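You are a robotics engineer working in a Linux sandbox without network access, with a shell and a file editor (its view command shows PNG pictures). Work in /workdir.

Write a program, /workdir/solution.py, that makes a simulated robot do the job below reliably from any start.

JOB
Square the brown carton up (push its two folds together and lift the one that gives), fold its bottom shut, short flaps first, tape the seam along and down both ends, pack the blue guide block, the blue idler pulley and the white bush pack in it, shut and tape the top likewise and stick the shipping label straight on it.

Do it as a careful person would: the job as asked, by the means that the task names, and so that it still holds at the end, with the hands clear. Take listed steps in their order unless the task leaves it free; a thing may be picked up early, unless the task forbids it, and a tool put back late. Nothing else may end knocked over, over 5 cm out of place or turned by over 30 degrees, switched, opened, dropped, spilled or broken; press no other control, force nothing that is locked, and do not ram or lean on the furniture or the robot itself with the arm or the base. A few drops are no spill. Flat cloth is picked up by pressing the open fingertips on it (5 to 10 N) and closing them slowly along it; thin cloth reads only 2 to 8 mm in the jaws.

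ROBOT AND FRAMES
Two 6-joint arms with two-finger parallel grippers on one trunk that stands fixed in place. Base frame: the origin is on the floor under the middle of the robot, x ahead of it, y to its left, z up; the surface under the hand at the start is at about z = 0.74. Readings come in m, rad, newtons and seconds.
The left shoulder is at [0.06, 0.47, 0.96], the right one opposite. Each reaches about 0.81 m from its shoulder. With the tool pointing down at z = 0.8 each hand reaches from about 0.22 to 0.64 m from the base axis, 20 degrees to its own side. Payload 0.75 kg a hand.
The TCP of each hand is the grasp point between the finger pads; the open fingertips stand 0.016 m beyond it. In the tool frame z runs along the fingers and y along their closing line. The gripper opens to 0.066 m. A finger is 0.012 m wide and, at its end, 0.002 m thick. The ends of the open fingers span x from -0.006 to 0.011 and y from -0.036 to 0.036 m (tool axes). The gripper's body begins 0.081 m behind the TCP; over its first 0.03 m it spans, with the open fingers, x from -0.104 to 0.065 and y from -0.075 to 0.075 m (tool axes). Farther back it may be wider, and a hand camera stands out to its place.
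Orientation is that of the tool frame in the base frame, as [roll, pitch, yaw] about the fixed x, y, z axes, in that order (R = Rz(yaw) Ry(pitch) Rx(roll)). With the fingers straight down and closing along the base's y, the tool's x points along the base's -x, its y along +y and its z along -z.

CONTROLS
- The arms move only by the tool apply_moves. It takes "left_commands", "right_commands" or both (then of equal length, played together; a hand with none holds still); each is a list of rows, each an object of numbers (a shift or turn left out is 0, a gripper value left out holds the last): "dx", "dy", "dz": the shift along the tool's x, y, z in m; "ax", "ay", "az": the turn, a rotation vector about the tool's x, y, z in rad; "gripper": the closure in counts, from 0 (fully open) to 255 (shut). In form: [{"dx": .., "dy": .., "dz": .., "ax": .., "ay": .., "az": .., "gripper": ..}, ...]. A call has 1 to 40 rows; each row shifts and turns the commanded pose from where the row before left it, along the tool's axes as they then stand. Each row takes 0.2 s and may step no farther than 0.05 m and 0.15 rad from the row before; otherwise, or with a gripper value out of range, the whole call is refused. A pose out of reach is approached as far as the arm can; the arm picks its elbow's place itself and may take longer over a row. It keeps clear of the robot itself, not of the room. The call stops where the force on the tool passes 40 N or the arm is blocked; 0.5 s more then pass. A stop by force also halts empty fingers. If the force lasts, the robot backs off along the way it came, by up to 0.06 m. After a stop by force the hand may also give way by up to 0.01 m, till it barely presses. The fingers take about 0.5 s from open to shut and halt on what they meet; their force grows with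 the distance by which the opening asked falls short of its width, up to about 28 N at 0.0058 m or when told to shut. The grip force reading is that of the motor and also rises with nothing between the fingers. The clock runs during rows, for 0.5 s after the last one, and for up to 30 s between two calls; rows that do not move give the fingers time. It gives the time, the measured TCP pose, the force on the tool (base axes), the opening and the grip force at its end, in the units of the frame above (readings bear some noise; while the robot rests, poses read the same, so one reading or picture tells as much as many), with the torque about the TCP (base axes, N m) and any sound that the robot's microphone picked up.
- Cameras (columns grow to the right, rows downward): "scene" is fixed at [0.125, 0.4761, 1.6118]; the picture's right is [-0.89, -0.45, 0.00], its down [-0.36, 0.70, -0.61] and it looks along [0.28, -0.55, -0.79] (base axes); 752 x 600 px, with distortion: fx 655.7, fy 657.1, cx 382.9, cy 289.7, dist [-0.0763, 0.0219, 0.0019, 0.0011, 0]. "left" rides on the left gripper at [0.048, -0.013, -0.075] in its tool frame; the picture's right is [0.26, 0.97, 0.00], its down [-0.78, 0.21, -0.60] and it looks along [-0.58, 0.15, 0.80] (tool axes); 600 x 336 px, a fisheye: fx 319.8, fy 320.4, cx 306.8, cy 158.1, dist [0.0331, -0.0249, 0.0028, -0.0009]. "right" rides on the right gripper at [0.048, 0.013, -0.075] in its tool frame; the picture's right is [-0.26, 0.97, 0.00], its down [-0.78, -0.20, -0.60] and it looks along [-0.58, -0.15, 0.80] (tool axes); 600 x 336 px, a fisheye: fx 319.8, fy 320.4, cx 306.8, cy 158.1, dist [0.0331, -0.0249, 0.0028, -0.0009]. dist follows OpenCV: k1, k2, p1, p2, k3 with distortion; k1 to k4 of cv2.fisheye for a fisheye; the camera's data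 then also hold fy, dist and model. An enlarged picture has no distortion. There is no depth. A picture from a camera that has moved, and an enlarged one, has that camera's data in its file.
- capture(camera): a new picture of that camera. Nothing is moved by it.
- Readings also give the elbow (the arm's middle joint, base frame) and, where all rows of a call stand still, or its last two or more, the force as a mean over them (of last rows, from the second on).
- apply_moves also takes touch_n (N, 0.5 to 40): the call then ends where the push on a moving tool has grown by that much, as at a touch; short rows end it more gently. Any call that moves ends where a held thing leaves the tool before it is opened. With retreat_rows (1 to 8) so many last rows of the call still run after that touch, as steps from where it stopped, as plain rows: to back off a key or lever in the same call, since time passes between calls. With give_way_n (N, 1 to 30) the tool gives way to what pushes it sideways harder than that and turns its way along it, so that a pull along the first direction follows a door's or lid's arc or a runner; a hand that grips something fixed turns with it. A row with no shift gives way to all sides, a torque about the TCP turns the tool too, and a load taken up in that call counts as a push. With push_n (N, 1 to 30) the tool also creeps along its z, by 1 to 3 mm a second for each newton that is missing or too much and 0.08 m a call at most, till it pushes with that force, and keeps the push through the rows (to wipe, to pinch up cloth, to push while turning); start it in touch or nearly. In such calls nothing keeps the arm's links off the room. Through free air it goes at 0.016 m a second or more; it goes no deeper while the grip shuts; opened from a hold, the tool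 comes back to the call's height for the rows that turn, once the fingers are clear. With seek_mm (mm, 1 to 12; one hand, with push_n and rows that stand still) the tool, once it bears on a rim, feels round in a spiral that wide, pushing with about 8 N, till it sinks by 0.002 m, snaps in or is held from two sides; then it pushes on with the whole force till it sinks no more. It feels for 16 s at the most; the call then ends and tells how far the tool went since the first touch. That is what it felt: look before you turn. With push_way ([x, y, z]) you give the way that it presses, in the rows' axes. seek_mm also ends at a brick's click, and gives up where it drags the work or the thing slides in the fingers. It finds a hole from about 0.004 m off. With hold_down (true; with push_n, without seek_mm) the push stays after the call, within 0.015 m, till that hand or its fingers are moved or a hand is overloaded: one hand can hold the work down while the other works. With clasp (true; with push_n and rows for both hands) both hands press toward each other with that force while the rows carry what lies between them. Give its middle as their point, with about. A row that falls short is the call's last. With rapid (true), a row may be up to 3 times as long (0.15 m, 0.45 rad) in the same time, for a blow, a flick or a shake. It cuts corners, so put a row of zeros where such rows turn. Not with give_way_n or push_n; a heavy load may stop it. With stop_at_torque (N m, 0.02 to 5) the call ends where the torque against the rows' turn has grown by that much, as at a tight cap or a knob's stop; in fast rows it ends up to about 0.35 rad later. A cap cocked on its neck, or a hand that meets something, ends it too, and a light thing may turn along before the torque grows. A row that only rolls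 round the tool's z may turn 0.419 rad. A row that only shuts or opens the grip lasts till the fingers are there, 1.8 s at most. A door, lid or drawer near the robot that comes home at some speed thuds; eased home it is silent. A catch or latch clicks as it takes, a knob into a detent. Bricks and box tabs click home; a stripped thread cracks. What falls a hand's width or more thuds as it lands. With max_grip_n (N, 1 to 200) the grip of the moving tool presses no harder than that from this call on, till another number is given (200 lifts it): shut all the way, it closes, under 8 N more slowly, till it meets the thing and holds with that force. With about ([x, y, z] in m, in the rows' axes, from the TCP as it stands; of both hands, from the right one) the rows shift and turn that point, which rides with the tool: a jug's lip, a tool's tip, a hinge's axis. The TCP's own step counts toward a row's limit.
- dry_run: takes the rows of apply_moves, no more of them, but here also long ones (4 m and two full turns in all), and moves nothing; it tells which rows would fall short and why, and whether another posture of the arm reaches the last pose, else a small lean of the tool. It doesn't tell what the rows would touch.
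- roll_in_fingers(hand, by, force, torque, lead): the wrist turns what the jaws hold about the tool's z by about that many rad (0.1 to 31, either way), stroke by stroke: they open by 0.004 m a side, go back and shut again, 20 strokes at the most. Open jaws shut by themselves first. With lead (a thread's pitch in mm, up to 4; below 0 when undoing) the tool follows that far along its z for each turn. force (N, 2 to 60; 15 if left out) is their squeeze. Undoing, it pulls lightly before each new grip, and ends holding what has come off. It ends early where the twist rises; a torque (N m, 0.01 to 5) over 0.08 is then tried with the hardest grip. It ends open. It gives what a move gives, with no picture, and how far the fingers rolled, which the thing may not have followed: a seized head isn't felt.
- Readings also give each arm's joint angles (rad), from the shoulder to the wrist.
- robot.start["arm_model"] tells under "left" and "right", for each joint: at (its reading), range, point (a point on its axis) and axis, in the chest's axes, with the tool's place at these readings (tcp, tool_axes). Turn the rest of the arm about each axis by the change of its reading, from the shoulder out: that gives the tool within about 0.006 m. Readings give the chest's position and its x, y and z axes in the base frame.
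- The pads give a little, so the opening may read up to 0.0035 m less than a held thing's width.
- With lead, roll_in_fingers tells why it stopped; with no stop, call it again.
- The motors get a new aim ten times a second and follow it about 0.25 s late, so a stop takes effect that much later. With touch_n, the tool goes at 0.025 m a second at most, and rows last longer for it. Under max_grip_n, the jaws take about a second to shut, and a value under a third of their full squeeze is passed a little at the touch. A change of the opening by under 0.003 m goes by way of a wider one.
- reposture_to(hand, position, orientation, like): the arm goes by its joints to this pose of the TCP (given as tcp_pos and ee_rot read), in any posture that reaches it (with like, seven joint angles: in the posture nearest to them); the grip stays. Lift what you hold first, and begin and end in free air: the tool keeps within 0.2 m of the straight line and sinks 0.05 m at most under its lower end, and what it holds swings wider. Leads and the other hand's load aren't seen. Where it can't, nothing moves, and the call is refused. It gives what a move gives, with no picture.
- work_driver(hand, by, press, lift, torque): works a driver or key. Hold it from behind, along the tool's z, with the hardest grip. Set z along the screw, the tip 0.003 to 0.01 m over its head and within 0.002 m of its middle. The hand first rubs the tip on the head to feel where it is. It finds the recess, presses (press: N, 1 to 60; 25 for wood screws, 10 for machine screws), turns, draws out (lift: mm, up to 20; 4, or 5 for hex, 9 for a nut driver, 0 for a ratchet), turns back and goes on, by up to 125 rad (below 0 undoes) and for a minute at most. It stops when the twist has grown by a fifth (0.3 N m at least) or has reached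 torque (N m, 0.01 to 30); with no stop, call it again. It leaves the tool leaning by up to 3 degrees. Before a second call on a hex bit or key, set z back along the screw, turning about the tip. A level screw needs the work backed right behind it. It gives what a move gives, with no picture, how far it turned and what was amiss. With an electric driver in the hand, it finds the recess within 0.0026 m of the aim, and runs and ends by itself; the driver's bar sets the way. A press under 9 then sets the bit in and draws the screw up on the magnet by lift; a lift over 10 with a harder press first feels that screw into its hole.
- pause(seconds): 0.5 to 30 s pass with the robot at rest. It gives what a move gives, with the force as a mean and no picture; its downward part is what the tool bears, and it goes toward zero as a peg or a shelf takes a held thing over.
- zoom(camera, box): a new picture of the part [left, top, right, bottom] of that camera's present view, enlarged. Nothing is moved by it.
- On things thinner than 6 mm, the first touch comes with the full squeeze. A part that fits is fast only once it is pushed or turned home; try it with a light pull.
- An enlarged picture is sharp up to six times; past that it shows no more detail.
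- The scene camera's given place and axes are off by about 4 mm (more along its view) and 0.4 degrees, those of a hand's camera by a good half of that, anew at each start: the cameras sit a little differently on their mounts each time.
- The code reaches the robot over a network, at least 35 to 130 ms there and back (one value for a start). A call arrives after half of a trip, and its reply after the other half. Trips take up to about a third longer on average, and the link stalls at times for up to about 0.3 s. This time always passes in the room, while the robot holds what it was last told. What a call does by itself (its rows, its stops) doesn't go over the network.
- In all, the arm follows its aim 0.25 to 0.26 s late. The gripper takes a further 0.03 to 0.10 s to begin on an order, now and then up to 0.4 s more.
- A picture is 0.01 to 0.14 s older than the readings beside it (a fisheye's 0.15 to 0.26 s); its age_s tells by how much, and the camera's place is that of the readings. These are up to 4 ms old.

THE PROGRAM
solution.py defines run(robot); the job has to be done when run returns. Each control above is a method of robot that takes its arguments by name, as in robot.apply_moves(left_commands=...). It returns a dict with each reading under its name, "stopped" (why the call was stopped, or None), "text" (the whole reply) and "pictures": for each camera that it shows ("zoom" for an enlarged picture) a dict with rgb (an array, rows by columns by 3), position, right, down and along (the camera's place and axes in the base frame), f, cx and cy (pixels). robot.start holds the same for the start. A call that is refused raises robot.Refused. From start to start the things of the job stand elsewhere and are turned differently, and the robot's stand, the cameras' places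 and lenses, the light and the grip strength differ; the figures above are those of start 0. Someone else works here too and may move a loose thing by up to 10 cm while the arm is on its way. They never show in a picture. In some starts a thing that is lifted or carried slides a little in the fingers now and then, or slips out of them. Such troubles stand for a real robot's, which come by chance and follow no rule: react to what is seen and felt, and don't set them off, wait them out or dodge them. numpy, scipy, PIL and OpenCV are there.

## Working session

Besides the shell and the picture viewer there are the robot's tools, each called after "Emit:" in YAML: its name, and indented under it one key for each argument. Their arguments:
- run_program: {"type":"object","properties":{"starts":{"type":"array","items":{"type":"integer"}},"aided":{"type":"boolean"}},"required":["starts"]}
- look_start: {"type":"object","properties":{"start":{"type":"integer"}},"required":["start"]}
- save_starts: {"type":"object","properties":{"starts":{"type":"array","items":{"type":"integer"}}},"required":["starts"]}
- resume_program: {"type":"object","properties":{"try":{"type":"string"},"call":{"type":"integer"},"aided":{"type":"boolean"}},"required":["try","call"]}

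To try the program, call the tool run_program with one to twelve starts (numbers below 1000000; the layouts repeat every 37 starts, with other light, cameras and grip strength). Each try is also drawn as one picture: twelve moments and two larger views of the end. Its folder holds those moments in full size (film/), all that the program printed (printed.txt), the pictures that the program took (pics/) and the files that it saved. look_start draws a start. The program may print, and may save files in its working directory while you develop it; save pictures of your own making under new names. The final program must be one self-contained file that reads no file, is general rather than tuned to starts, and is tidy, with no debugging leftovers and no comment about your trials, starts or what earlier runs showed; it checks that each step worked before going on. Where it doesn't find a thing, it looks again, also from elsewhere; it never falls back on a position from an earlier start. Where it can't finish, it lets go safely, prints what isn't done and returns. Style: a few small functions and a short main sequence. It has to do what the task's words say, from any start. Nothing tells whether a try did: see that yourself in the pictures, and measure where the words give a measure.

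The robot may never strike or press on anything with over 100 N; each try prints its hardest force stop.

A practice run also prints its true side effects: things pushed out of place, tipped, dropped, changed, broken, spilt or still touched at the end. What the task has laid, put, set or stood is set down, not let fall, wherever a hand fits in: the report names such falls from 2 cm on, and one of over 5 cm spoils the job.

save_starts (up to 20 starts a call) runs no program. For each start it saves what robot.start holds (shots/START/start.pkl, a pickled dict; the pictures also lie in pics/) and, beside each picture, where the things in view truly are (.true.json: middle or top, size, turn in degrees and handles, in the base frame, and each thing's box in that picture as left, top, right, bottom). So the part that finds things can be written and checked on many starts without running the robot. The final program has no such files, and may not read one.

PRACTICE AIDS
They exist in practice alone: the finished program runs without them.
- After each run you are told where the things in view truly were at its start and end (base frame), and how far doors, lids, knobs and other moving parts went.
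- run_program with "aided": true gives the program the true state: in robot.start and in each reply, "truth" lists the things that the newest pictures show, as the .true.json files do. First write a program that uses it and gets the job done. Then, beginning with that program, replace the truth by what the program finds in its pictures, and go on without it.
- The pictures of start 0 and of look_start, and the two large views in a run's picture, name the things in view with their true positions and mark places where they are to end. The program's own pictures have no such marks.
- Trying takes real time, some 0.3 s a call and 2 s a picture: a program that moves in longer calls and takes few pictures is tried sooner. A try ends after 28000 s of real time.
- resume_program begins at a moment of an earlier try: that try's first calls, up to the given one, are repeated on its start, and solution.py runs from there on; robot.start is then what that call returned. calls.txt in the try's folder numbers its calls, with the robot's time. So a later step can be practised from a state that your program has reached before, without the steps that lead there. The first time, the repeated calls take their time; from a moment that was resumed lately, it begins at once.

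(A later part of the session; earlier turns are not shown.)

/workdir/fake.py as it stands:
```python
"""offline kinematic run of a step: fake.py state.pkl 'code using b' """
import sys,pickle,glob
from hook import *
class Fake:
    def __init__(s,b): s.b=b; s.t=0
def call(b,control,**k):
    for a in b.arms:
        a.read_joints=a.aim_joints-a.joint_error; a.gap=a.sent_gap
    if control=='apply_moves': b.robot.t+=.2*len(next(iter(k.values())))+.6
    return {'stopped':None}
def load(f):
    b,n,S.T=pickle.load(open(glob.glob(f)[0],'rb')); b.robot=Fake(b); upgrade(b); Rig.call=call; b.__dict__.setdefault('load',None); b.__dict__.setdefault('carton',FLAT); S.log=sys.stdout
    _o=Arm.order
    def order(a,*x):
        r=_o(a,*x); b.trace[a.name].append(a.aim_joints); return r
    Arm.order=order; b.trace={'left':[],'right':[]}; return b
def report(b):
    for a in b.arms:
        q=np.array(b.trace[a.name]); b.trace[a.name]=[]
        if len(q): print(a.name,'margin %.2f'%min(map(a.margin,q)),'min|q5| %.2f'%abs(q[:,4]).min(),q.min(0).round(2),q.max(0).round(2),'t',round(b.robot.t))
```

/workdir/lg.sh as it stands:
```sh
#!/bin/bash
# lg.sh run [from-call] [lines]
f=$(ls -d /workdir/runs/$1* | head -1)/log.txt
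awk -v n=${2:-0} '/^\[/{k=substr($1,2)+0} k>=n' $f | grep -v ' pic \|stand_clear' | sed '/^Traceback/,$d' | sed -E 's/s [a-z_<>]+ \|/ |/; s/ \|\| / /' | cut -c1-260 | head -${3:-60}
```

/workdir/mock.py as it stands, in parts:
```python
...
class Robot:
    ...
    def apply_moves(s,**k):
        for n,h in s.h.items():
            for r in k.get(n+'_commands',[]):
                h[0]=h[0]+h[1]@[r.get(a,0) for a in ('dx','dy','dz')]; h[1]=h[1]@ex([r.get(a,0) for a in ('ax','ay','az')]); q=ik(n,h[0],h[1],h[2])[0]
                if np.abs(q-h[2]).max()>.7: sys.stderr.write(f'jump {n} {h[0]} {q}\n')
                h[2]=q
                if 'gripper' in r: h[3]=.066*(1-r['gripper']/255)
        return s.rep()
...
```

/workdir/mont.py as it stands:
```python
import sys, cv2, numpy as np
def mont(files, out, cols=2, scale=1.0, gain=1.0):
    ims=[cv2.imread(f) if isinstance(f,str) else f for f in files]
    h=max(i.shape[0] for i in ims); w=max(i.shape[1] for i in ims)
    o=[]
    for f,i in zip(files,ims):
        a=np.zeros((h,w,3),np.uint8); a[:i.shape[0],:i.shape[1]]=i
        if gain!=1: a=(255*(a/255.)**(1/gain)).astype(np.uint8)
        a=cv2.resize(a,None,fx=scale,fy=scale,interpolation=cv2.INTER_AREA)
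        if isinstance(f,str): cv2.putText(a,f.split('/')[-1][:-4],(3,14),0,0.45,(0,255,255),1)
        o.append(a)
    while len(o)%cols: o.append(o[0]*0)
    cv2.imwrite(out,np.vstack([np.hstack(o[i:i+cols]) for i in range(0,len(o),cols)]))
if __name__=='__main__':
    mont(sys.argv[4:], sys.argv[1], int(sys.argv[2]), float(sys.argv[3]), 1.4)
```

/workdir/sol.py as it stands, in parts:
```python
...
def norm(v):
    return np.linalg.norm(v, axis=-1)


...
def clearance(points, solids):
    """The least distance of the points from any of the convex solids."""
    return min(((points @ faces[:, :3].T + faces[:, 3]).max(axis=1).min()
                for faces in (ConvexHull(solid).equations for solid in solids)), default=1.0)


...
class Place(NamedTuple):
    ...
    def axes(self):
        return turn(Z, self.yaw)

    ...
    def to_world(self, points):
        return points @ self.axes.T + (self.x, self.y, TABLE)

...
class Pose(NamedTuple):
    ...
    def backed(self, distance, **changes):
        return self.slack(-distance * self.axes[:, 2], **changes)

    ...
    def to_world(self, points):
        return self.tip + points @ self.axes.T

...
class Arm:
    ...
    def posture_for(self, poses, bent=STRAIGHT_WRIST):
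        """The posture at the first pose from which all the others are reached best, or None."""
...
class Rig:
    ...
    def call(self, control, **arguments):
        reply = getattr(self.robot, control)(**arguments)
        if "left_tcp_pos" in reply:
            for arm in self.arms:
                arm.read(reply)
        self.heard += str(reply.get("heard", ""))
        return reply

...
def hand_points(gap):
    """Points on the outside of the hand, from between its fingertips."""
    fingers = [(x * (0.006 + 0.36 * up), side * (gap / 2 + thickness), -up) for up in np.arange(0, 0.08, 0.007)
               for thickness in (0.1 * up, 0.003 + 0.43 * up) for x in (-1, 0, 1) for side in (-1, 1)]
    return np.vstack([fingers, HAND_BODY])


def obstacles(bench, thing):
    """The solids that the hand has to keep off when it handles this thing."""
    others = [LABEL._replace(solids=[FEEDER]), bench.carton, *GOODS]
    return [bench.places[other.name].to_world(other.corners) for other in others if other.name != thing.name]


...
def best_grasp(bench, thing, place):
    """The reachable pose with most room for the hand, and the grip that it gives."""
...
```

```bash
cd /workdir; cat src/i_pack.py; ./lg.sh 107_start35 300 50 | cut -c1-210
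```

```text
# ------------------------------------------------------------------ packing

PACKING = Place(0.37, 0, 20)
STOW_LEAN, HAND_WAIST = 20, vec(-0.02, 0, -0.107)
BERTHS = {BLOCK.name: (1, -0.01, 0, -0.018), PULLEY.name: (-1, -0.018, -15, 0), PACK.name: (-1, 0.014, 5, -0.026)}


def packing_place(bench):
    return PACKING.clear_of(bench.places[LABEL.name].to_world(FEEDER), bench.carton.corners, 0.03, (-0.042, 0.008))


def turn_over(bench):
    """Roll the carton onto its taped side, which the tape on its end then shows."""
    for _ in range(3):
        carry(bench, Clasp(find_box(bench, BOTTOM_UP, FLAPS_DOWN), 0.12, 40, 20), Clasp(packing_place(bench), 0.069, -140, -40))
        place = find_box(bench, UPRIGHT, FLAPS_UP)
        view = view_of_end(bench, bench.left, place, 0.08)
        if shows_tape(view, place, [HALF_LENGTH + CARD], 0.015 + TAPE_LEG / 2):
            return
        if not shows_tape(view, place, [HALF_LENGTH + CARD], BOTTOM_UP - TAPE_LEG):
            break
    raise Failed("the carton cannot be turned over")


def stowing(thing, box):
    """The way to the thing's berth, out of the flaps' swing. The hand is so wide that it enters one side at a time."""
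    def at(height, across, pitch, slid=0):
        axes = box.axes @ turn(Y, -side * STOW_LEAN) @ pointing(-90, 90 + pitch)
        return Pose(box.at(side * across, along + slid, height) - axes @ HAND_WAIST * (1, 1, 0), axes, speed=SLOW)

    (side, along, last_pitch, slide), (length, width, _) = BERTHS[thing.name], thing.size
    floor = 2 * CARD + GRIP_HEIGHT + (width * sin(STOW_LEAN) + length * abs(sin(last_pitch)) / 2) / 2
    return [at(0.24, 0, -16, 0.025), at(0.22, 0, -16, 0.02), at(0.17, 0, -12, 0.01), at(0.145, 0.007, -10), at(0.118, 0.007, -8),
            at(0.095, -0.006, -6), at(0.06, -0.004, last_pitch), at(floor + 0.011, -0.001, last_pitch),
            at(floor + 0.011, -0.001, last_pitch, slide), at(floor, 0, last_pitch, slide)]


def stow(bench, box):
    """Set the load of the left hand down in the carton; say whether it got there."""
    arm, thing = bench.left, bench.load[0]
    way = stowing(thing, box)
    bench.travel({arm: way}, way[0].tip[2])
    if not holds(bench):
        return False
    bench.move({arm: way[:2]})
    bench.settle(arm)
    bench.move({arm: way[2:]})
    arrived = holds(bench) and arm.pose.tip[2] < way[-1].tip[2] + 0.011
    if arrived:
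        bench.move({arm: [way[-1].but(gap=thing.size[1] + 0.011)] * 3})
        bench.load = None
    bench.move({arm: [pose for pose in way[-4::-1] if pose.tip[2] > arm.pose.tip[2]] or way[:1]})
    return arrived


def lies_inside(bench, thing, box):
    """Whether the thing shows in the carton, apart from those that were packed before it."""
    view, solids = bench.look_closely(bench.left, box.at(), 0.36), []
    for good in GOODS:
        sighting = identify(view, [shape._replace(proof=0.45) for shape in SHAPES[good.name]], box, 0.1, 90)
        inside = sighting and (np.abs(box.to_local(sighting[1].at())[:2]) < (HALF_WIDTH, HALF_LENGTH)).all()
        if good is thing:
            return inside and clearance(sighting[1].at(z=0.01)[None], solids) > 0.005
        if inside:
            solids.append(sighting[1].to_world(sighting[0].corners))


def pack(bench, thing):
    for _ in range(7):
        box = measured(bench, placed(bench, packing_place(bench), UPRIGHT, FLAPS_UP))
        pick(bench, thing)
        shape, grip = bench.load
        stowed = not shape.roll and not grip.tip[0] and grip.axes[2, 2] < -0.99 and stow(bench, box)
        if holds(bench):
            set_aside(bench)
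        elif stowed or lies_inside(bench, thing, box):
            bench.places[thing.name] = box
            return
    raise Failed(f"the {thing.name} does not go into the carton")


def pack_goods(bench):
    for thing in GOODS:
        pack(bench, thing)
[300] 661 | l 328,469,1050 e -2,-1,0 f 3,-0,2 o66 C? 378,-168,876 y40 up-90 p0 w88
[301] 665 | r 442,-378,965 e 2,1,-1 f -4,-1,-0 o66 C 378,-168,876 y40 up-90 p-0 w88 bb90 fb90 ft2 lb91 rb94
[304] 671 | r 329,-472,1050 e -1,-2,0 f 3,0,1 o66 C 378,-168,876 y40 up-90 p-0 w88 bb90 fb90 ft2 lb91 rb94
===== 7 turn the carton over
    see carton187/0 388,-164 y40.5 m0.80 ERR 9,3 y0.8
[308] 678 | l 460,185,1024 e 186,215,34 f 0,1,2 o60 | r 505,-299,986 e 3,-1,-4 f -4,-0,0 o0 C 378,-168,876 y40 up-90 p-0 w88 bb90 fb90 ft2 lb91 rb94
    FLIP left reposture<<genexpr>
[310] 683 | l 275,-31,990 e 1,-0,-0 f 1,-1,1 o60 C 378,-168,876 y40 up-90 p0 w88 bb90 fb90 ft2 lb91 rb94
[311] 686 | l 306,-73,861 e -0,-4,1 f -10,13,3 o60 | r 470,-260,858 e 0,-0,-2 f 10,-11,2 o0 C 379,-169,876 y41 up-90 p0 w88 bb90 fb90 ft1 lb91 rb94
[313] 698 | l 333,118,932 e 6,-0,2 f -3,14,-2 o60 | r 414,-123,924 e 1,-4,-6 f 7,-12,-2 o0 C 368,-8,914 y17 up90 p-0 w88 bb90 fb90 ft1 lb90 rb91
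[314] 700 | l 336,117,812 e 9,-1,8 f -10,22,12 o60 | r 415,-124,802 e 2,-5,-2 f 0,-19,3 o0 C 369,-9,792 y17 up90 p0 w88 bb90 fb90 ft1 lb90 rb91
[315] 703 | l 312,164,960 e 2,-1,1 f 0,-1,-2 o60 | r 430,-164,954 e -0,2,-5 f 0,1,-2 o0 C 367,-9,792 y17 up90 p-0 w88 bb90 ft1 lb90 rb91
    FLIP left reposture<<genexpr>
    see carton190/0 375,-5 y19.0 m0.91 ERR 7,4 y1.6
[321] 722 | l 282,218,979 e 3,1,-1 f -2,2,-1 o66 C 367,-9,792 y17 up90 p0 w88 bb90 fb90 ft1 lb90
[324] 726 | l 328,472,1049 e -2,2,-1 f 4,0,2 o66 C 367,-9,792 y17 up90 p-0 w88 rb91
===== 8 pack the goods
    see carton190/0 375,-2 y18.5 m0.90 ERR 7,6 y1.1
[328] 733 | l 340,-7,1071 e 2,-2,-5 f -4,3,-2 o66 C 367,-9,792 y17 up90 p0 w88 bb90 fb90 ft1 lb90
[331] 738 | l 328,468,1049 e -2,-2,-1 f 4,-1,1 o66 C 367,-9,792 y17 up90 p-0 w88 rb91
    see carton190/0 370,-5 y19.5 m0.75 ERR 3,4 y2.1
    see guide block28/0 462,323 y-91.0 m0.67 ERR 3,3 y1.0
[335] 746 | l 463,281,1001 e 2,3,-3 f -4,1,0 o66 C 368,-9,792 y17 up90 p0 w88 fb90 ft1 lb90
    see guide block28/0 458,324 y-90.5 m0.97 ERR -1,4 y1.5
    see guide block52/90 469,318 y-90.5 m0.50 ERR 10,-2 y1.5
[338] 750 | l 456,346,872 e -2,1,-1 f -2,-0,1 o66 C 368,-9,792 y17 up90 p0 w88 bb90 fb90 ft1 lb90
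[339] 752 | l 458,339,779 e 0,-0,-1 f 1,0,1 o66 C 368,-9,792 y17 up90 p0 w88 bb90 fb90 ft1 lb90
[340] 753 | l 458,322,746 e 0,-2,-2 f -3,1,2 o66 C 368,-9,792 y17 up90 p0 w88 bb90 fb90 ft1 lb90
[341] 756 | l 437,338,868 e 0,1,-3 f -0,0,-3 o51 <block 5,-2,-7 t0> C 368,-9,792 y17 up90 p0 w88 bb90 fb90 ft1 lb90
[342] 759 | l 460,322,868 e 0,2,-2 f -4,1,-0 o51 <block 5,-2,-7 t0> C 368,-9,792 y17 up90 p0 w88 bb90 fb90 ft1 lb90
[343] 761 | l 456,319,747 e -4,-1,-3 f -2,1,1 o51 <block 5,-1,-6 t1> <pulley 21,95,4 t0> C 368,-9,792 y17 up90 p0 w88 bb90 fb90 ft1 lb90
[344] 764 | l 458,338,873 e -2,1,-2 f 1,0,-2 o66 C 368,-9,792 y17 up90 p0 w88 bb90 fb90 ft1 lb90
    see carton190/0 375,-5 y19.0 m0.90 ERR 7,4 y1.6
[348] 774 | l 338,-9,1074 e 1,-1,-3 f -4,4,-1 o66 C 367,-9,792 y17 up90 p0 w88 bb90 fb90 ft1 lb90
[351] 780 | l 332,469,1049 e 2,-1,-1 f 3,-0,1 o66 C 367,-9,792 y17 up90 p-0 w88 rb91
    see carton190/0 370,-5 y20.0 m0.75 ERR 3,4 y2.6
    see guide block28/0 459,320 y-90.0 m0.69 ERR 2,3 y1.0
[355] 787 | l 462,273,1001 e 2,-2,-3 f -4,2,-0 o66 C 368,-9,792 y17 up90 p0 w88 fb90 ft1 lb90
    see guide block28/0 456,321 y-90.5 m0.96 ERR -1,4 y0.5
    see guide block52/90 446,321 y-90.5 m0.49 ERR -11,4 y0.5
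[358] 792 | l 457,342,874 e 1,0,0 f 0,0,1 o66 C 368,-9,792 y17 up90 p0 w88 bb90 fb90 ft1 lb90
[359] 793 | l 456,336,780 e -0,0,0 f -0,0,0 o66 C 368,-9,792 y17 up90 p0 w88 bb90 fb90 ft1 lb90
[360] 794 | l 458,320,748 e 2,-0,0 f -2,0,2 o66 C 368,-9,792 y17 up90 p0 w88 bb90 fb90 ft1 lb90
[361] 798 | l 435,336,868 e 0,2,-3 f 0,-0,-4 o51 <block 5,-1,-4 t0> C 368,-9,792 y17 up90 p0 w88 bb90 fb90 ft1 lb90
[362] 801 | l 460,317,870 e 0,-3,-0 f -4,1,-2 o51 <block 5,-2,-5 t0> C 368,-9,792 y17 up90 p0 w88 bb90 fb90 ft1 lb90
[363] 803 | l 458,319,748 e -2,-1,-2 f -1,1,4 o51 <block 5,-1,-4 t0> <pulley 20,97,5 t0> C 368,-9,792 y17 up90 p0 w88 bb90 fb90 ft1 lb90
[364] 805 | l 461,338,874 e 1,1,-1 f -0,0,-1 o66 C 368,-9,792 y17 up90 p0 w88 bb90 fb90 ft1 lb90
    see carton190/0 375,-2 y18.5 m0.90 ERR 7,6 y1.1
[368] 815 | l 342,-9,1073 e 4,-4,-3 f -3,1,-0 o66 C 367,-9,792 y17 up90 p0 w88 bb90 fb90 ft1 lb90
[371] 821 | l 330,470,1052 e 0,-0,2 f 4,-1,0 o66 C 367,-9,792 y17 up90 p-0 w88 rb91
```

```bash
cd /workdir && ./lg.sh 107_start31 405 22 | cut -c1-230; echo; ./lg.sh 107_start31 155 40 | cut -c1-200 | grep -v "see carton"; echo;  ./lg.sh 107_start22 96 14 | cut -c1-200; grep -A12 Traceback runs/107_start22/log.txt | grep -v "^    [~^]" | cut -c1-200 | tail -6
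```

```text
    see idler pulley26/0 626,770 y127.0 m0.63 ERR 328,447 y-73.0
    see idler pulley54/90 620,751 y-21.0 m0.63 ERR 322,428 y-41.0
[409] 955 | l 585,747,955 e -0,-2,-6 f -5,-2,-1 o66 C 358,2,792 y18 up90 p-0 w88
    see idler pulley26/0 627,771 y-125.0 m0.65 ERR 329,448 y35.0
    see idler pulley54/90 621,752 y162.5 m0.64 ERR 323,429 y-37.5
[415] 966 | l 609,760,866 e -1,1,-7 f -4,-1,-1 o66 C 358,2,792 y18 up90 p-0 w88
  ! call 416 pick<pack stopped in row 3 (left hand): the force on the tool passed its limit at 40 N (the readings are from after the stop); the commanded pose is now the measured one {}
[416] 967 | l 613,765,828 e 0,0,0 f 4,2,-2 o66 C 358,2,792 y18 up90 p-0 w88
  ! call 417 pick<pack stopped in row 4 (left hand): the force on the tool passed its limit at 47 N (the readings are from after the stop); the commanded pose is now the measured one {}
[417] 968 | l 614,767,827 e 0,0,0 f -3,-2,8 o66 C 358,2,792 y18 up90 p-0 w88
[418] 969 | l 613,765,833 e -14,-7,-35 f -17,-9,-20 o66 C 358,2,792 y18 up90 p-0 w88
FAILED step 8 call 421 974s: an arm was stopped on its way C 358,2,792 y18 up90 p-0 w88

[159] 305 | l 570,196,1067 e 200,208,226 f -3,1,0 o0 | r 372,-459,843 e -2,0,-1 f 1,-1,1 o10 C 369,-223,747 y0 up0 p-0 w2
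    FLIP left reposture<<genexpr>
[161] 310 | l 369,-18,843 e -1,-6,2 f -3,3,0 o0 C 369,-223,747 y0 up0 p0 w2
  ! call 162 raise_fold<square_up stopped in row 12 (right hand): the force on the tool passed its limit at 40 N (the readings are from after the stop); the commanded pose is now the measured one {}
[162] 313 | l 368,-10,740 e 0,0,0 f -1,1,4 o0 | r 375,-450,745 e 0,0,0 f 1,2,1 o10 C 369,-223,747 y0 up0 p0 w2
[163] 316 | l 364,-24,747 e -6,-12,6 f -1,2,1 o0 | r 371,-368,869 e -2,1,-0 f 2,0,-2 o10 C 368,-228,747 y1 up0 p0 w2
[164] 319 | l 369,-20,747 e -1,-8,6 f -0,0,0 o0 | r 368,-264,903 e -4,-3,-8 f -3,-2,-0 o10 C 369,-228,747 y1 up0 p0 w2
[165] 321 | l 366,-68,763 e -5,-7,2 f -3,3,1 o0 | r 368,-308,905 e -5,-3,-6 f -1,0,1 o10 C 369,-228,747 y1 up0 p0 w2
[166] 321 | l 366,-69,763 e -5,-7,2 f -3,3,2 o0 | r 365,-309,894 e -7,-5,-17 f -0,-1,2 o10 C 369,-228,747 y1 up0 p0 w2
[167] 324 | l 371,139,916 e 2,0,5 f 2,-1,-0 o0 | r 365,-309,893 e -8,-5,-18 f 0,0,1 o10 C 368,-228,747 y1 up-0 p-0 w2
[168] 326 | r 372,-199,854 e 1,-7,-13 f -4,-3,0 o10 C 369,-228,747 y1 up-0 p0 w2
[170] 335 | r 373,-314,965 e -0,-4,-6 f 1,1,-3 o10 C 368,-228,747 y1 up-0 p-0 w2
    FLIP left reposture<<genexpr>
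[176] 350 | l 244,52,957 e -2,-0,-6 f -2,3,-0 o66 C 369,-228,747 y1 up-0 p-0 w2
[184] 366 | l 566,189,1063 e 202,205,222 f -3,2,0 o0 | r 373,-464,839 e -4,-1,-5 f 1,0,1 o11 C 368,-228,747 y1 up-0 p-0 w2
    FLIP left reposture<<genexpr>
[186] 370 | l 365,-20,843 e 0,-4,2 f -3,4,0 o0 C 368,-228,747 y1 up0 p0 w2
  ! call 187 raise_fold<square_up stopped in row 13 (right hand): the force on the tool passed its limit at 40 N (the readings are from after the stop); the commanded pose is now the measured one {}
[187] 374 | l 364,-15,741 e 0,0,0 f -0,2,5 o0 | r 378,-455,745 e 0,0,0 f -2,-0,1 o11 C 368,-228,747 y1 up0 p0 w2
[188] 377 | l 358,-26,746 e -6,-11,5 f -1,0,1 o0 | r 370,-367,868 e -4,5,-1 f 2,-0,-3 o11 C 368,-233,747 y2 up-0 p0 w2
[189] 379 | l 362,-25,746 e -3,-9,5 f 0,-0,0 o0 | r 364,-265,902 e -7,-0,-9 f -2,-1,-1 o11 C 368,-233,747 y2 up0 p-0 w2
[190] 381 | l 359,-72,764 e -7,-6,3 f -2,4,2 o0 | r 366,-309,905 e -6,-1,-6 f -2,-0,-0 o11 C 368,-233,747 y2 up0 p-0 w2
[191] 382 | l 359,-72,764 e -7,-6,3 f -3,3,2 o0 | r 363,-310,894 e -9,-1,-17 f 0,0,1 o11 C 368,-233,747 y2 up0 p-0 w2
[192] 384 | l 361,133,916 e 0,-1,5 f 3,-2,-2 o0 | r 363,-310,894 e -9,-1,-17 f 1,-1,1 o11 C 368,-233,747 y2 up-0 p-0 w2
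[193] 387 | r 366,-202,853 e -3,-4,-14 f -3,-3,-1 o11 C 368,-233,747 y2 up0 p-0 w2
[195] 396 | r 371,-316,965 e -2,-1,-5 f 0,1,-2 o11 C 368,-233,747 y2 up0 p-0 w2
    FLIP left reposture<<genexpr>

    see guide block28/0 424,-66 y0.0 m0.90 ERR 1,2 y0.0
    see guide block52/90 395,-66 y-15.5 m0.48 ERR -28,2 y-15.5
[98] 159 | l 373,-66,871 e 1,1,-2 f -2,4,-0 o66 C 467,-354,747 y-11 up-0 p-0 w2
[99] 160 | l 377,-67,777 e -0,-1,-3 f -1,-2,0 o66 C 467,-354,747 y-11 up-0 p-0 w2
[100] 161 | l 377,-63,771 e -0,3,-9 f 4,-9,-2 o66 C 467,-354,747 y-11 up-0 p-0 w2
[101] 162 | l 377,-66,778 e -0,1,-2 f -2,2,-2 o66 C 467,-354,747 y-11 up-0 p-0 w2
[102] 163 | l 378,-66,781 e 0,0,1 f -3,6,-0 o66 C 467,-354,747 y-11 up-0 p-0 w2
[103] 164 | l 391,-69,758 e -1,-2,10 f -4,8,2 o66 C 467,-354,747 y-11 up-0 p-0 w2
FAILED step 2 call 103 164s: the left hand cannot reach [ 0.392 -0.066  0.868] C 467,-354,747 y-11 up-0 p-0 w2
  File "/workdir/sol.py", line 1207, in make_room
    clear_goods(bench)
  File "/workdir/sol.py", line 1053, in clear_goods
    pick(bench, max(pending, key=lambda thing: bench.places[thing.name].y))
  File "/workdir/sol.py", line 1011, in pick
    bench.move({arm: [overhead(arm, grasp.but(gap=OPEN), 0.12)]})
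```

```bash
cd /workdir && ls runs/107_start31/my | tail -8 | tr '\n' ' '; python3 mont.py tmp/a.png 2 1 $(ls runs/107_start31/my/*scene.png | tail -1) $(ls runs/107_start35/my/*scene.png | tail -1) $(ls runs/107_start31/my/*left.png | tail -1) runs/107_start35/my/337_left.png
```

```text
405_left.pkl 405_left.png 408_scene.pkl 408_scene.png 411_left.pkl 411_left.png 414_scene.pkl 414_scene.png 
```

View /workdir/tmp/a.png

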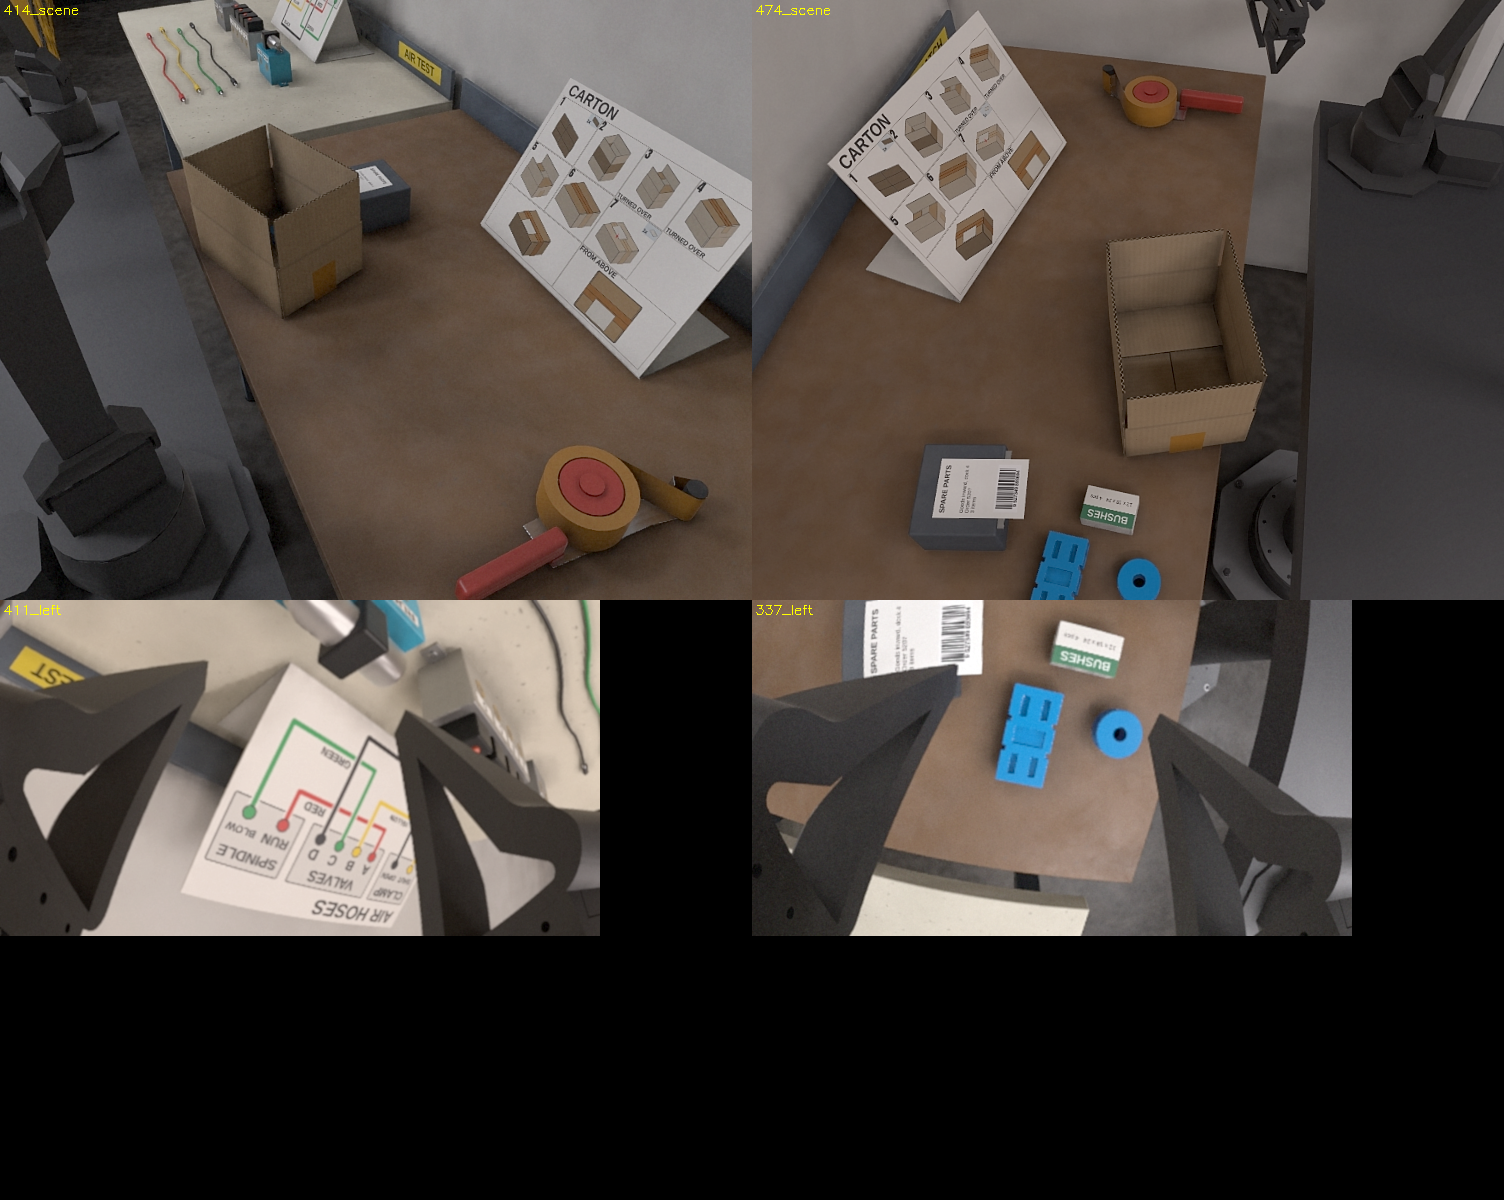

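```bash
cd /workdir && grep -c "! call.*raise_fold" runs/09[3-9]*/log.txt runs/10*/log.txt | grep -v ":0"; for f in runs/096*/log.txt runs/102*/log.txt runs/107*/log.txt; do echo -n "$(echo $f | cut -d/ -f2) "; grep "raise_fold" $f | grep "| l .* | r " | awk '{split($5,a,","); split($13,b,","); if (a[3]<760 && b[3]<760) print $5,$7,$9,"|",$13,$15,$17,"|",$21}' ; done
```

```text
runs/107_start31/log.txt:2
096_start12 l e f | r e f | C
l e f | r e f | C
l e f | r e f | C
l e f | r e f | C
l e f | r e f | C
l e f | r e f | C
l e f | r e f | C
l e f | r e f | C
l e f | r e f | C
l e f | r e f | C
l e f | r e f | C
l e f | r e f | C
096_start15 l e f | r e f | C
l e f | r e f | C
l e f | r e f | C
l e f | r e f | C
096_start16 l e f | r e f | C
l e f | r e f | C
l e f | r e f | C
l e f | r e f | C
096_start22 l e f | r e f | C
l e f | r e f | C
l e f | r e f | C
l e f | r e f | C
096_start25 l e f | r e f | C
l e f | r e f | C
l e f | r e f | C
l e f | r e f | C
096_start29 l e f | r e f | C
l e f | r e f | C
l e f | r e f | C
l e f | r e f | C
096_start30 l e f | r e f | C
l e f | r e f | C
l e f | r e f | C
l e f | r e f | C
096_start34 l e f | r e f | C
l e f | r e f | C
l e f | r e f | C
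l e f | r e f | C
102_start17 l e f | r e f | C
l e f | r e f | C
l e f | r e f | C
l e f | r e f | C
102_start18 l e f | r e f | C
l e f | r e f | C
l e f | r e f | C
l e f | r e f | C
102_start19 l e f | r e f | C
l e f | r e f | C
l e f | r e f | C
l e f | r e f | C
102_start20 l e f | r e f | C
l e f | r e f | C
l e f | r e f | C
l e f | r e f | C
102_start21 l e f | r e f | C
l e f | r e f | C
l e f | r e f | C
l e f | r e f | C
102_start23 l e f | r e f | C
l e f | r e f | C
l e f | r e f | C
l e f | r e f | C
102_start25 l e f | r e f | C
l e f | r e f | C
l e f | r e f | C
l e f | r e f | C
102_start34 l e f | r e f | C
l e f | r e f | C
l e f | r e f | C
l e f | r e f | C
107_start20 l e f | r e f | C
l e f | r e f | C
l e f | r e f | C
l e f | r e f | C
107_start22 107_start23 l e f | r e f | C
l e f | r e f | C
l e f | r e f | C
l e f | r e f | C
107_start26 l e f | r e f | C
l e f | r e f | C
l e f | r e f | C
l e f | r e f | C
107_start27 l e f | r e f | C
l e f | r e f | C
l e f | r e f | C
l e f | r e f | C
107_start28 l e f | r e f | C
l e f | r e f | C
l e f | r e f | C
l e f | r e f | C
107_start31 l e f | r e f | C
l e f | r e f | C
l e f | r e f | C
l e f | r e f | C
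l e f | r e f | C
l e f | r e f | C
l e f | r e f | C
l e f | r e f | C
l e f | r e f | C
l e f | r e f | C
l e f | r e f | C
l e f | r e f | C
107_start33 l e f | r e f | C
l e f | r e f | C
l e f | r e f | C
l e f | r e f | C
107_start35 l e f | r e f | C
l e f | r e f | C
l e f | r e f | C
l e f | r e f | C
107_start36 l e f | r e f | C
l e f | r e f | C
l e f | r e f | C
l e f | r e f | C
107_start52 l e f | r e f | C
l e f | r e f | C
l e f | r e f | C
l e f | r e f | C
107_start67 l e f | r e f | C
l e f | r e f | C
l e f | r e f | C
l e f | r e f | C
```

```bash
cd /workdir && cat > rf.sh <<'EOF'
for r in "$@"; do for f in runs/$r*/log.txt; do grep "raise_fold" $f | grep "| l .* | r " | awk -v n=$(echo $f | cut -d/ -f2|sed s/_start/./) '{split($6,a,","); split($14,b,","); if (a[3]<765 && b[3]<765) print n,$6,$10,"|",$14,$16,$18,$19,"|",$22,$26}' ; done; done
EOF
bash rf.sh 096 102 107
```

```text
096.12 364,-13,742 -2,18,7 | 379,-431,742 0,-2,-2 2,-19,-0 o9 | 365,-217,747 w2
096.12 370,-15,744 -2,18,5 | 365,-433,742 -2,-1,-2 1,-17,-1 o9 | 364,-219,747 w2
096.12 378,-20,743 -3,18,4 | 380,-438,742 -4,-0,-3 1,-17,-1 o9 | 376,-224,747 w2
096.15 370,-14,741 -4,17,2 | 394,-428,744 0,-0,-1 3,-14,-2 o10 | 373,-225,746 w2
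096.16 371,-16,742 -4,15,2 | 398,-429,745 0,1,0 3,-14,2 o10 | 380,-219,747 w2
096.22 364,-15,742 -3,16,3 | 381,-432,743 -0,-1,-2 3,-14,-2 o9 | 377,-220,747 w2
096.25 360,-32,741 -2,17,3 | 388,-447,744 1,-1,-1 0,-14,0 o9 | 363,-242,746 w2
096.29 357,-21,740 -3,16,2 | 396,-432,743 -0,2,-1 4,-14,-1 o9 | 373,-226,747 w2
096.30 375,-14,740 -2,17,2 | 374,-428,744 0,0,-1 2,-15,-1 o10 | 377,-217,746 w2
096.34 374,-17,742 -3,16,1 | 387,-434,745 1,-1,0 2,-15,2 o10 | 379,-223,747 w2
102.17 368,-14,740 -3,16,2 | 383,-430,745 1,-2,0 3,-15,2 o9 | 366,-216,746 w2
102.18 369,-12,742 -5,18,5 | 381,-429,744 -1,-0,-1 3,-14,4 o10 | 372,-219,747 w2
102.19 379,-17,741 -3,18,5 | 390,-432,744 -2,1,-1 3,-16,-1 o9 | 376,-225,747 w2
102.20 366,-15,742 -2,14,1 | 371,-428,745 -1,1,-0 2,-12,0 o10 | 367,-218,747 w2
102.21 357,-20,742 -2,14,1 | 375,-433,746 2,-2,2 2,-16,3 o9 | 370,-225,747 w2
102.23 375,-16,740 -4,18,3 | 382,-429,744 -3,3,-1 0,-14,-0 o9 | 380,-217,747 w2
102.25 367,-29,741 -3,17,2 | 382,-443,744 -1,2,-1 2,-12,-1 o9 | 364,-239,747 w2
102.34 376,-16,742 -2,18,3 | 383,-432,745 0,-1,1 3,-16,-0 o10 | 381,-222,746 w2
107.20 364,-10,740 -1,14,2 | 367,-425,745 0,1,0 1,-13,2 o10 | 362,-215,746 w2
107.23 372,-20,741 -2,13,1 | 378,-435,742 -3,1,-2 2,-12,-3 o10 | 375,-223,747 w2
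107.26 375,-14,740 -2,16,2 | 375,-430,744 0,-0,-0 2,-13,1 o10 | 380,-214,746 w2
107.27 373,-15,741 -3,14,0 | 395,-426,745 1,1,0 2,-11,2 o9 | 382,-221,747 w2
107.28 370,-17,740 -4,17,3 | 398,-431,743 0,0,-2 2,-16,1 o9 | 387,-224,747 w2
107.31 368,-10,740 -1,1,4 | 375,-450,745 0,0,0 1,2,1 o10 | 369,-223,747 w2
107.31 364,-15,741 -0,2,5 | 378,-455,745 0,0,0 -2,-0,1 o11 | 368,-228,747 w2
107.31 358,-27,741 -2,14,3 | 376,-441,744 -2,-3,-1 3,-16,5 o9 | 368,-226,747 w2
107.33 371,-18,741 -2,17,2 | 375,-433,743 -1,1,-1 3,-16,-1 o9 | 359,-224,747 w2
107.35 376,-16,742 -2,15,2 | 372,-430,744 -2,2,-1 2,-12,-1 o9 | 363,-225,746 w2
107.36 357,-12,741 -3,13,2 | 392,-425,744 -0,2,-0 2,-12,0 o10 | 372,-220,747 w2
107.52 365,-17,742 -2,15,2 | 395,-430,744 -0,-0,-1 5,-15,1 o9 | 370,-226,747 w2
107.67 379,-18,743 -0,16,2 | 364,-433,743 -0,-1,-2 1,-16,2 o9 | 372,-222,747 w2
```

```bash
cd /workdir && grep "see tape gun" runs/107_start31/log.txt | head -5; sed -n '160,163p' runs/107_start31/calls.txt | cut -c1-200; grep -A3 "raise_fold" runs/096_start12/log.txt | grep "| l .* | r " | cut -c1-200 | sed -E 's/s [a-z_<>]+ \|/ |/' | head -12; grep -o '"table[^}]*}' shots/31/pics/000_scene.true.json | head -2
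```

```text
    see tape gun53/0 467,-576 y9.5 m0.84 ERR 5,-5 y-0.5
    see tape gun53/0 465,-576 y9.0 m0.83 ERR 3,-5 y-1.0
    see tape gun53/0 465,-578 y8.5 m0.84 ERR 3,-7 y-1.5
    see tape gun53/0 526,-610 y0.0 m0.83 ERR 4,-7 y-1.0
    see tape gun53/0 524,-608 y0.0 m0.82 ERR 2,-5 y-1.0
160 306.7 s reposture_to
161 310.1 s apply_moves
162 313.0 s apply_moves
163 316.2 s apply_moves
[128] 234 | l 562,195,1063 e 202,206,222 f -3,2,-0 o0 | r 380,-456,842 e 1,3,-2 f 1,-0,0 o11 || C 365,-226,747 y2 up-0 p-0 w2
[131] 243 | l 364,-13,742 e 4,-1,1 f -2,18,7 o0 | r 379,-431,742 e 0,-2,-2 f 2,-19,-0 o9 || C 365,-217,747 y2 up0 p0 w2
[132] 246 | l 365,-14,743 e 4,-2,2 f -1,7,6 o0 | r 377,-370,870 e 2,-2,1 f 2,-6,2 o11 || C 364,-186,810 y2 up0 p0 w51
[133] 248 | l 365,-14,743 e 5,-2,2 f -0,4,5 o0 | r 373,-264,911 e 2,-4,0 f -2,-4,12 o12 || C 362,-133,830 y1 up-0 p1 w91
[134] 250 | l 367,-32,743 e 0,0,0 f 1,-1,-1 o0 | r 369,-290,910 e 0,0,0 f -1,-2,3 o11 || C 362,-156,829 y0 up0 p0 w88
[168] 328 | l 571,193,1065 e 204,207,224 f -3,1,-1 o0 | r 366,-460,842 e -1,1,-2 f 1,1,1 o11 || C 362,-228,747 y-0 up0 p-0 w2
[171] 336 | l 370,-15,744 e 3,-1,3 f -2,18,5 o0 | r 365,-433,742 e -2,-1,-2 f 1,-17,-1 o9 || C 364,-219,747 y-1 up-0 p0 w2
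[172] 339 | l 372,-15,744 e 4,-2,3 f -2,7,6 o0 | r 366,-373,869 e -2,-2,-0 f 0,-6,3 o11 || C 364,-188,809 y-1 up0 p0 w50
[173] 342 | l 372,-15,743 e 5,-1,2 f -1,5,6 o0 | r 368,-266,911 e 0,-3,-0 f -6,-7,14 o11 || C 365,-135,830 y-1 up0 p1 w91
[174] 343 | l 376,-28,743 e 0,0,0 f 2,-2,-0 o0 | r 365,-288,911 e 0,0,0 f -2,-2,2 o11 || C 366,-153,829 y-2 up0 p0 w88
[198] 400 | l 576,192,1073 e 199,213,232 f -4,2,0 o0 | r 382,-471,843 e -2,-3,-2 f 1,-1,2 o11 || C 375,-236,747 y1 up-0 p-0 w2
[201] 409 | l 378,-20,743 e 1,1,2 f -3,18,4 o0 | r 380,-438,742 e -4,-0,-3 f 1,-17,-1 o9 || C 376,-224,747 y0 up-0 p0 w2
```

```bash
cd /workdir && for f in runs/096*/log.txt runs/102*/log.txt runs/107*/log.txt; do grep "raise_fold" $f | grep "| l .* | r " | awk '{split($6,a,","); split($14,b,","); split($22,c,","); if (a[3]<765 && b[3]<765) printf "%d ", c[2]-y; y=c[2]}' ; done
```

```text
9 9 12 7 7 8 8 9 11 7 7 8 8 7 4 12 9 7 9 8 6 9 6 0 0 7 7 7 10 9 4 
```

```bash
cd /workdir && ./lg.sh 096_start22 60 70 | grep -v "see " | cut -c1-110 | awk '{split($5,a,","); if (a[2]<0 && $4=="l") print}'; cat > tmp/t.py <<'EOF'
import sys; sys.path.insert(0,'/workdir')
from fake import *
b=pickle.load(open('runs/107_start22/my/097_left.pkl','rb'))['b']; a=b.left
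for th in (BLOCK,PULLEY):
    g,grip=best_grasp(b,th,b.places[th.name]); print(g.tip,g.axes[:,2],grip.tip,a.posture_for([g.backed(.06),g]),a.posture_for([g]),norm(g.tip-HAND*g.axes[:,2]-a.shoulder),clearance(g.to_world(hand_points(g.gap)),obstacles(b,th)))
print(a.joint_error)
EOF
python3 tmp/t.py
```

```text
[89] 142 | l 342,-71,866 e -0,-3,-1 f -3,7,-0 o66 C 467,-354,747 y-11 up-0 p-0 w2
[92] 145 | l 371,-68,873 e 3,2,-0 f -3,7,0 o66 C 467,-354,747 y-11 up-0 p-0 w2
[93] 146 | l 374,-70,777 e -1,-1,-2 f -1,2,1 o66 C 467,-354,747 y-11 up-0 p-0 w2
[94] 147 | l 374,-70,776 e -1,-0,-4 f 0,-1,-1 o66 C 467,-354,747 y-11 up-0 p-0 w2
[95] 147 | l 374,-69,776 e -1,1,-4 f 2,-5,-2 o66 C 467,-354,747 y-11 up-0 p-0 w2
[96] 148 | l 374,-69,780 e -0,1,0 f 1,-4,-2 o66 C 467,-354,747 y-11 up-0 p-0 w2
[97] 149 | l 392,-70,755 e 2,0,7 f -4,7,1 o66 C 467,-354,747 y-11 up-0 p-0 w2
[98] 152 | l 375,-90,866 e -3,1,-5 f 0,-2,-4 o52 <block -27,1,13 t7> C 467,-354,747 y-11 up-0 p-0 w2
[111] 185 | l 272,-83,863 e -1,-1,-4 f -3,4,-0 o66 C 467,-354,747 y-11 up-0 p-0 w2
[114] 188 | l 277,-106,871 e 1,1,-2 f -1,5,1 o66 C 467,-354,747 y-11 up-0 p-0 w2
[115] 189 | l 280,-113,781 e 2,0,2 f 0,-1,2 o66 C 467,-354,747 y-11 up-0 p-0 w2
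[116] 190 | l 279,-112,778 e 2,1,-2 f 0,-1,1 o66 C 467,-354,747 y-11 up-0 p-0 w2
[117] 191 | l 276,-112,777 e -1,1,-3 f 0,0,0 o66 C 467,-354,747 y-11 up-0 p-0 w2
[118] 192 | l 277,-114,781 e -1,-1,1 f -1,5,0 o66 C 467,-354,747 y-11 up-0 p-0 w2
[119] 193 | l 280,-126,747 e -1,1,-1 f -2,6,2 o66 C 467,-354,747 y-11 up-0 p-0 w2
[120] 196 | l 258,-146,862 e -4,-2,-9 f -1,-1,-3 o52 <pulley -2,5,-4 t1> C 467,-354,747 y-11 up-0 p-0 w2
[ 0.387 -0.07   0.748] [ 0.423  0.    -0.906] [-0.031  0.     0.008] [-1.199  1.022  0.774  0.434  1.21  -1.327] [-1.159  1.171  0.663  0.436  1.16  -1.305] 0.5895880756235788 0.014357764551031209
[ 0.28  -0.128  0.748] [ 0.084 -0.414 -0.906] [0.    0.    0.008] [-1.183  0.778  1.254 -0.125  0.684  0.266] [-1.192  0.964  1.086 -0.122  0.665  0.258] 0.5471759553827931 0.03176325916510814
[ 0.001 -0.013  0.018 -0.015  0.005  0.01 ]
```

```bash
cd /workdir && cat > solution.py <<'EOF'
import numpy as np
from scipy.spatial.transform import Rotation
def run(robot):
    r=robot.start
    print(r['left_joint angles'],r['left_tcp_pos'],r['left_elbow'])
    for i in range(3):
        d=Rotation.from_euler('xyz',r['left_ee_rot']).as_matrix().T@[0,0,-.004]
        r=robot.apply_moves(left_commands=[dict(dx=d[0],dy=d[1],dz=d[2])])
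        print(r['left_joint angles'],r['left_tcp_pos'],r['left_force'],{k:v for k,v in r.items() if 'reach' in k or 'allow' in k and 'left' in k})
EOF
```

```text
(no output)
```

Emit:
resume_program:
  try: "107_start22"
  call: 103

```text
start 22: the program ran to its end; ended at 167 s after 3 calls; force stops 0; side effects: none; picture: runs/108_start22/film.png
truly, at the start (base frame, m): brown carton middle [0.483, -0.27, 0.742], turned -101.0 degrees; blue guide block middle [0.423, -0.068, 0.754], turned -90.0 degrees; brown carton inside top [0.439, -0.262, 0.828], turned -101.0 degrees; blue idler pulley middle [0.286, -0.126, 0.753], turned -55.0 degrees; white bush pack middle [0.298, 0.075, 0.755], turned -11.0 degrees; shipping label middle [0.504, 0.071, 0.815], turned -92.0 degrees; brown carton back wall middle [0.451, -0.437, 0.752], turned to 178.0 degrees (shut 90.0, open 0.0); brown carton back bottom flap middle [0.359, -0.419, 0.752], turned to 0.0 degrees (shut 90.0, open 0.0); brown carton front bottom flap middle [0.391, -0.252, 0.742], turned to 0.0 degrees (shut 90.0, open 0.0); brown carton back top flap middle [0.543, -0.455, 0.752], turned to 0.0 degrees (shut 90.0, open 0.0); brown carton left wall middle [0.49, -0.236, 0.749], turned to 2.0 degrees (shut 90.0, open 0.0); brown carton left bottom flap middle [0.402, -0.218, 0.749], turned to 0.0 degrees (shut 90.0, open 0.0); brown carton front top flap middle [0.575, -0.288, 0.742], turned to 0.0 degrees (shut 90.0, open 0.0); brown carton left top flap middle [0.578, -0.253, 0.749], turned to 0.0 degrees (shut 90.0, open 0.0); leaflet middle [0.723, -0.323, 0.873], turned -105.0 degrees; label feeder middle [0.53, 0.07, 0.777], turned -92.0 degrees
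truly, at the end (base frame, m): brown carton middle [0.483, -0.27, 0.742], turned -101.0 degrees; blue guide block middle [0.423, -0.068, 0.754], turned -90.0 degrees; brown carton inside top [0.439, -0.262, 0.828], turned -101.0 degrees; blue idler pulley middle [0.286, -0.126, 0.753], turned -55.0 degrees; white bush pack middle [0.302, 0.221, 0.755], turned 0.0 degrees; shipping label middle [0.504, 0.071, 0.815], turned -92.0 degrees; brown carton left bottom flap middle [0.402, -0.218, 0.749], turned to 0.0 degrees (shut 90.0, open 0.0); brown carton front bottom flap middle [0.391, -0.252, 0.742], turned to 0.0 degrees (shut 90.0, open 0.0); brown carton left wall middle [0.49, -0.236, 0.749], turned to 2.0 degrees (shut 90.0, open 0.0); label feeder middle [0.53, 0.07, 0.777], turned -92.0 degrees; brown carton left top flap middle [0.578, -0.253, 0.749], turned to 0.0 degrees (shut 90.0, open 0.0); brown carton front top flap middle [0.575, -0.288, 0.742], turned to 0.0 degrees (shut 90.0, open 0.0); red tape gun middle [0.382, -0.686, 0.769], turned 28.0 degrees; brown carton back bottom flap middle [0.359, -0.419, 0.752], turned to 0.0 degrees (shut 90.0, open 0.0); brown carton back wall middle [0.451, -0.437, 0.752], turned to 178.0 degrees (shut 90.0, open 0.0); brown carton right bottom flap middle [0.356, -0.454, 0.745], turned to -0.0 degrees (shut 90.0, open 0.0)
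truly, parts that move: brown carton back wall turns from 90 (shut) to 0 (open) degrees: 178 at the start, 178 to 178 on the way, 178 at the end; brown carton back bottom flap turns from 90 (shut) to 0 (open) degrees: 0 at the start, 0 to 0 on the way, 0 at the end; brown carton front bottom flap turns from 90 (shut) to 0 (open) degrees: 0 at the start, 0 to 0 on the way, 0 at the end; brown carton back top flap turns from 90 (shut) to 0 (open) degrees: 0 at the start, 0 to 0 on the way, 0 at the end; brown carton left wall turns from 90 (shut) to 0 (open) degrees: 2 at the start, 2 to 2 on the way, 2 at the end; brown carton left bottom flap turns from 90 (shut) to 0 (open) degrees: 0 at the start, 0 to 0 on the way, 0 at the end; brown carton front top flap turns from 90 (shut) to 0 (open) degrees: 0 at the start, 0 to 0 on the way, 0 at the end; brown carton left top flap turns from 90 (shut) to 0 (open) degrees: 0 at the start, 0 to 0 on the way, 0 at the end
[1.152, 1.176, 0.0, 0.625, -0.443, 1.182, 1.292] [0.3875, -0.0708, 0.7717] [0.1822, 0.196, 1.0202]
[1.152, 1.192, 0.0, 0.611, -0.443, 1.182, 1.29] [0.3878, -0.0716, 0.7673] [-2.6, 7.9, 1.4] {"left joints allow a turn about the tool's z of": [4.363, -1.745]}
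[1.152, 1.206, 0.0, 0.593, -0.443, 1.18, 1.288] [0.389, -0.073, 0.7633] [-1.2, 2.6, 1.1] {"left joints allow a turn about the tool's z of": [4.363, -1.745]}
[1.15, 1.208, 0.0, 0.597, -0.443, 1.169, 1.292] [0.3894, -0.0741, 0.7619] [1.2, -1.2, 0.6] {"left joints allow a turn about the tool's z of": [4.363, -1.745]}
```

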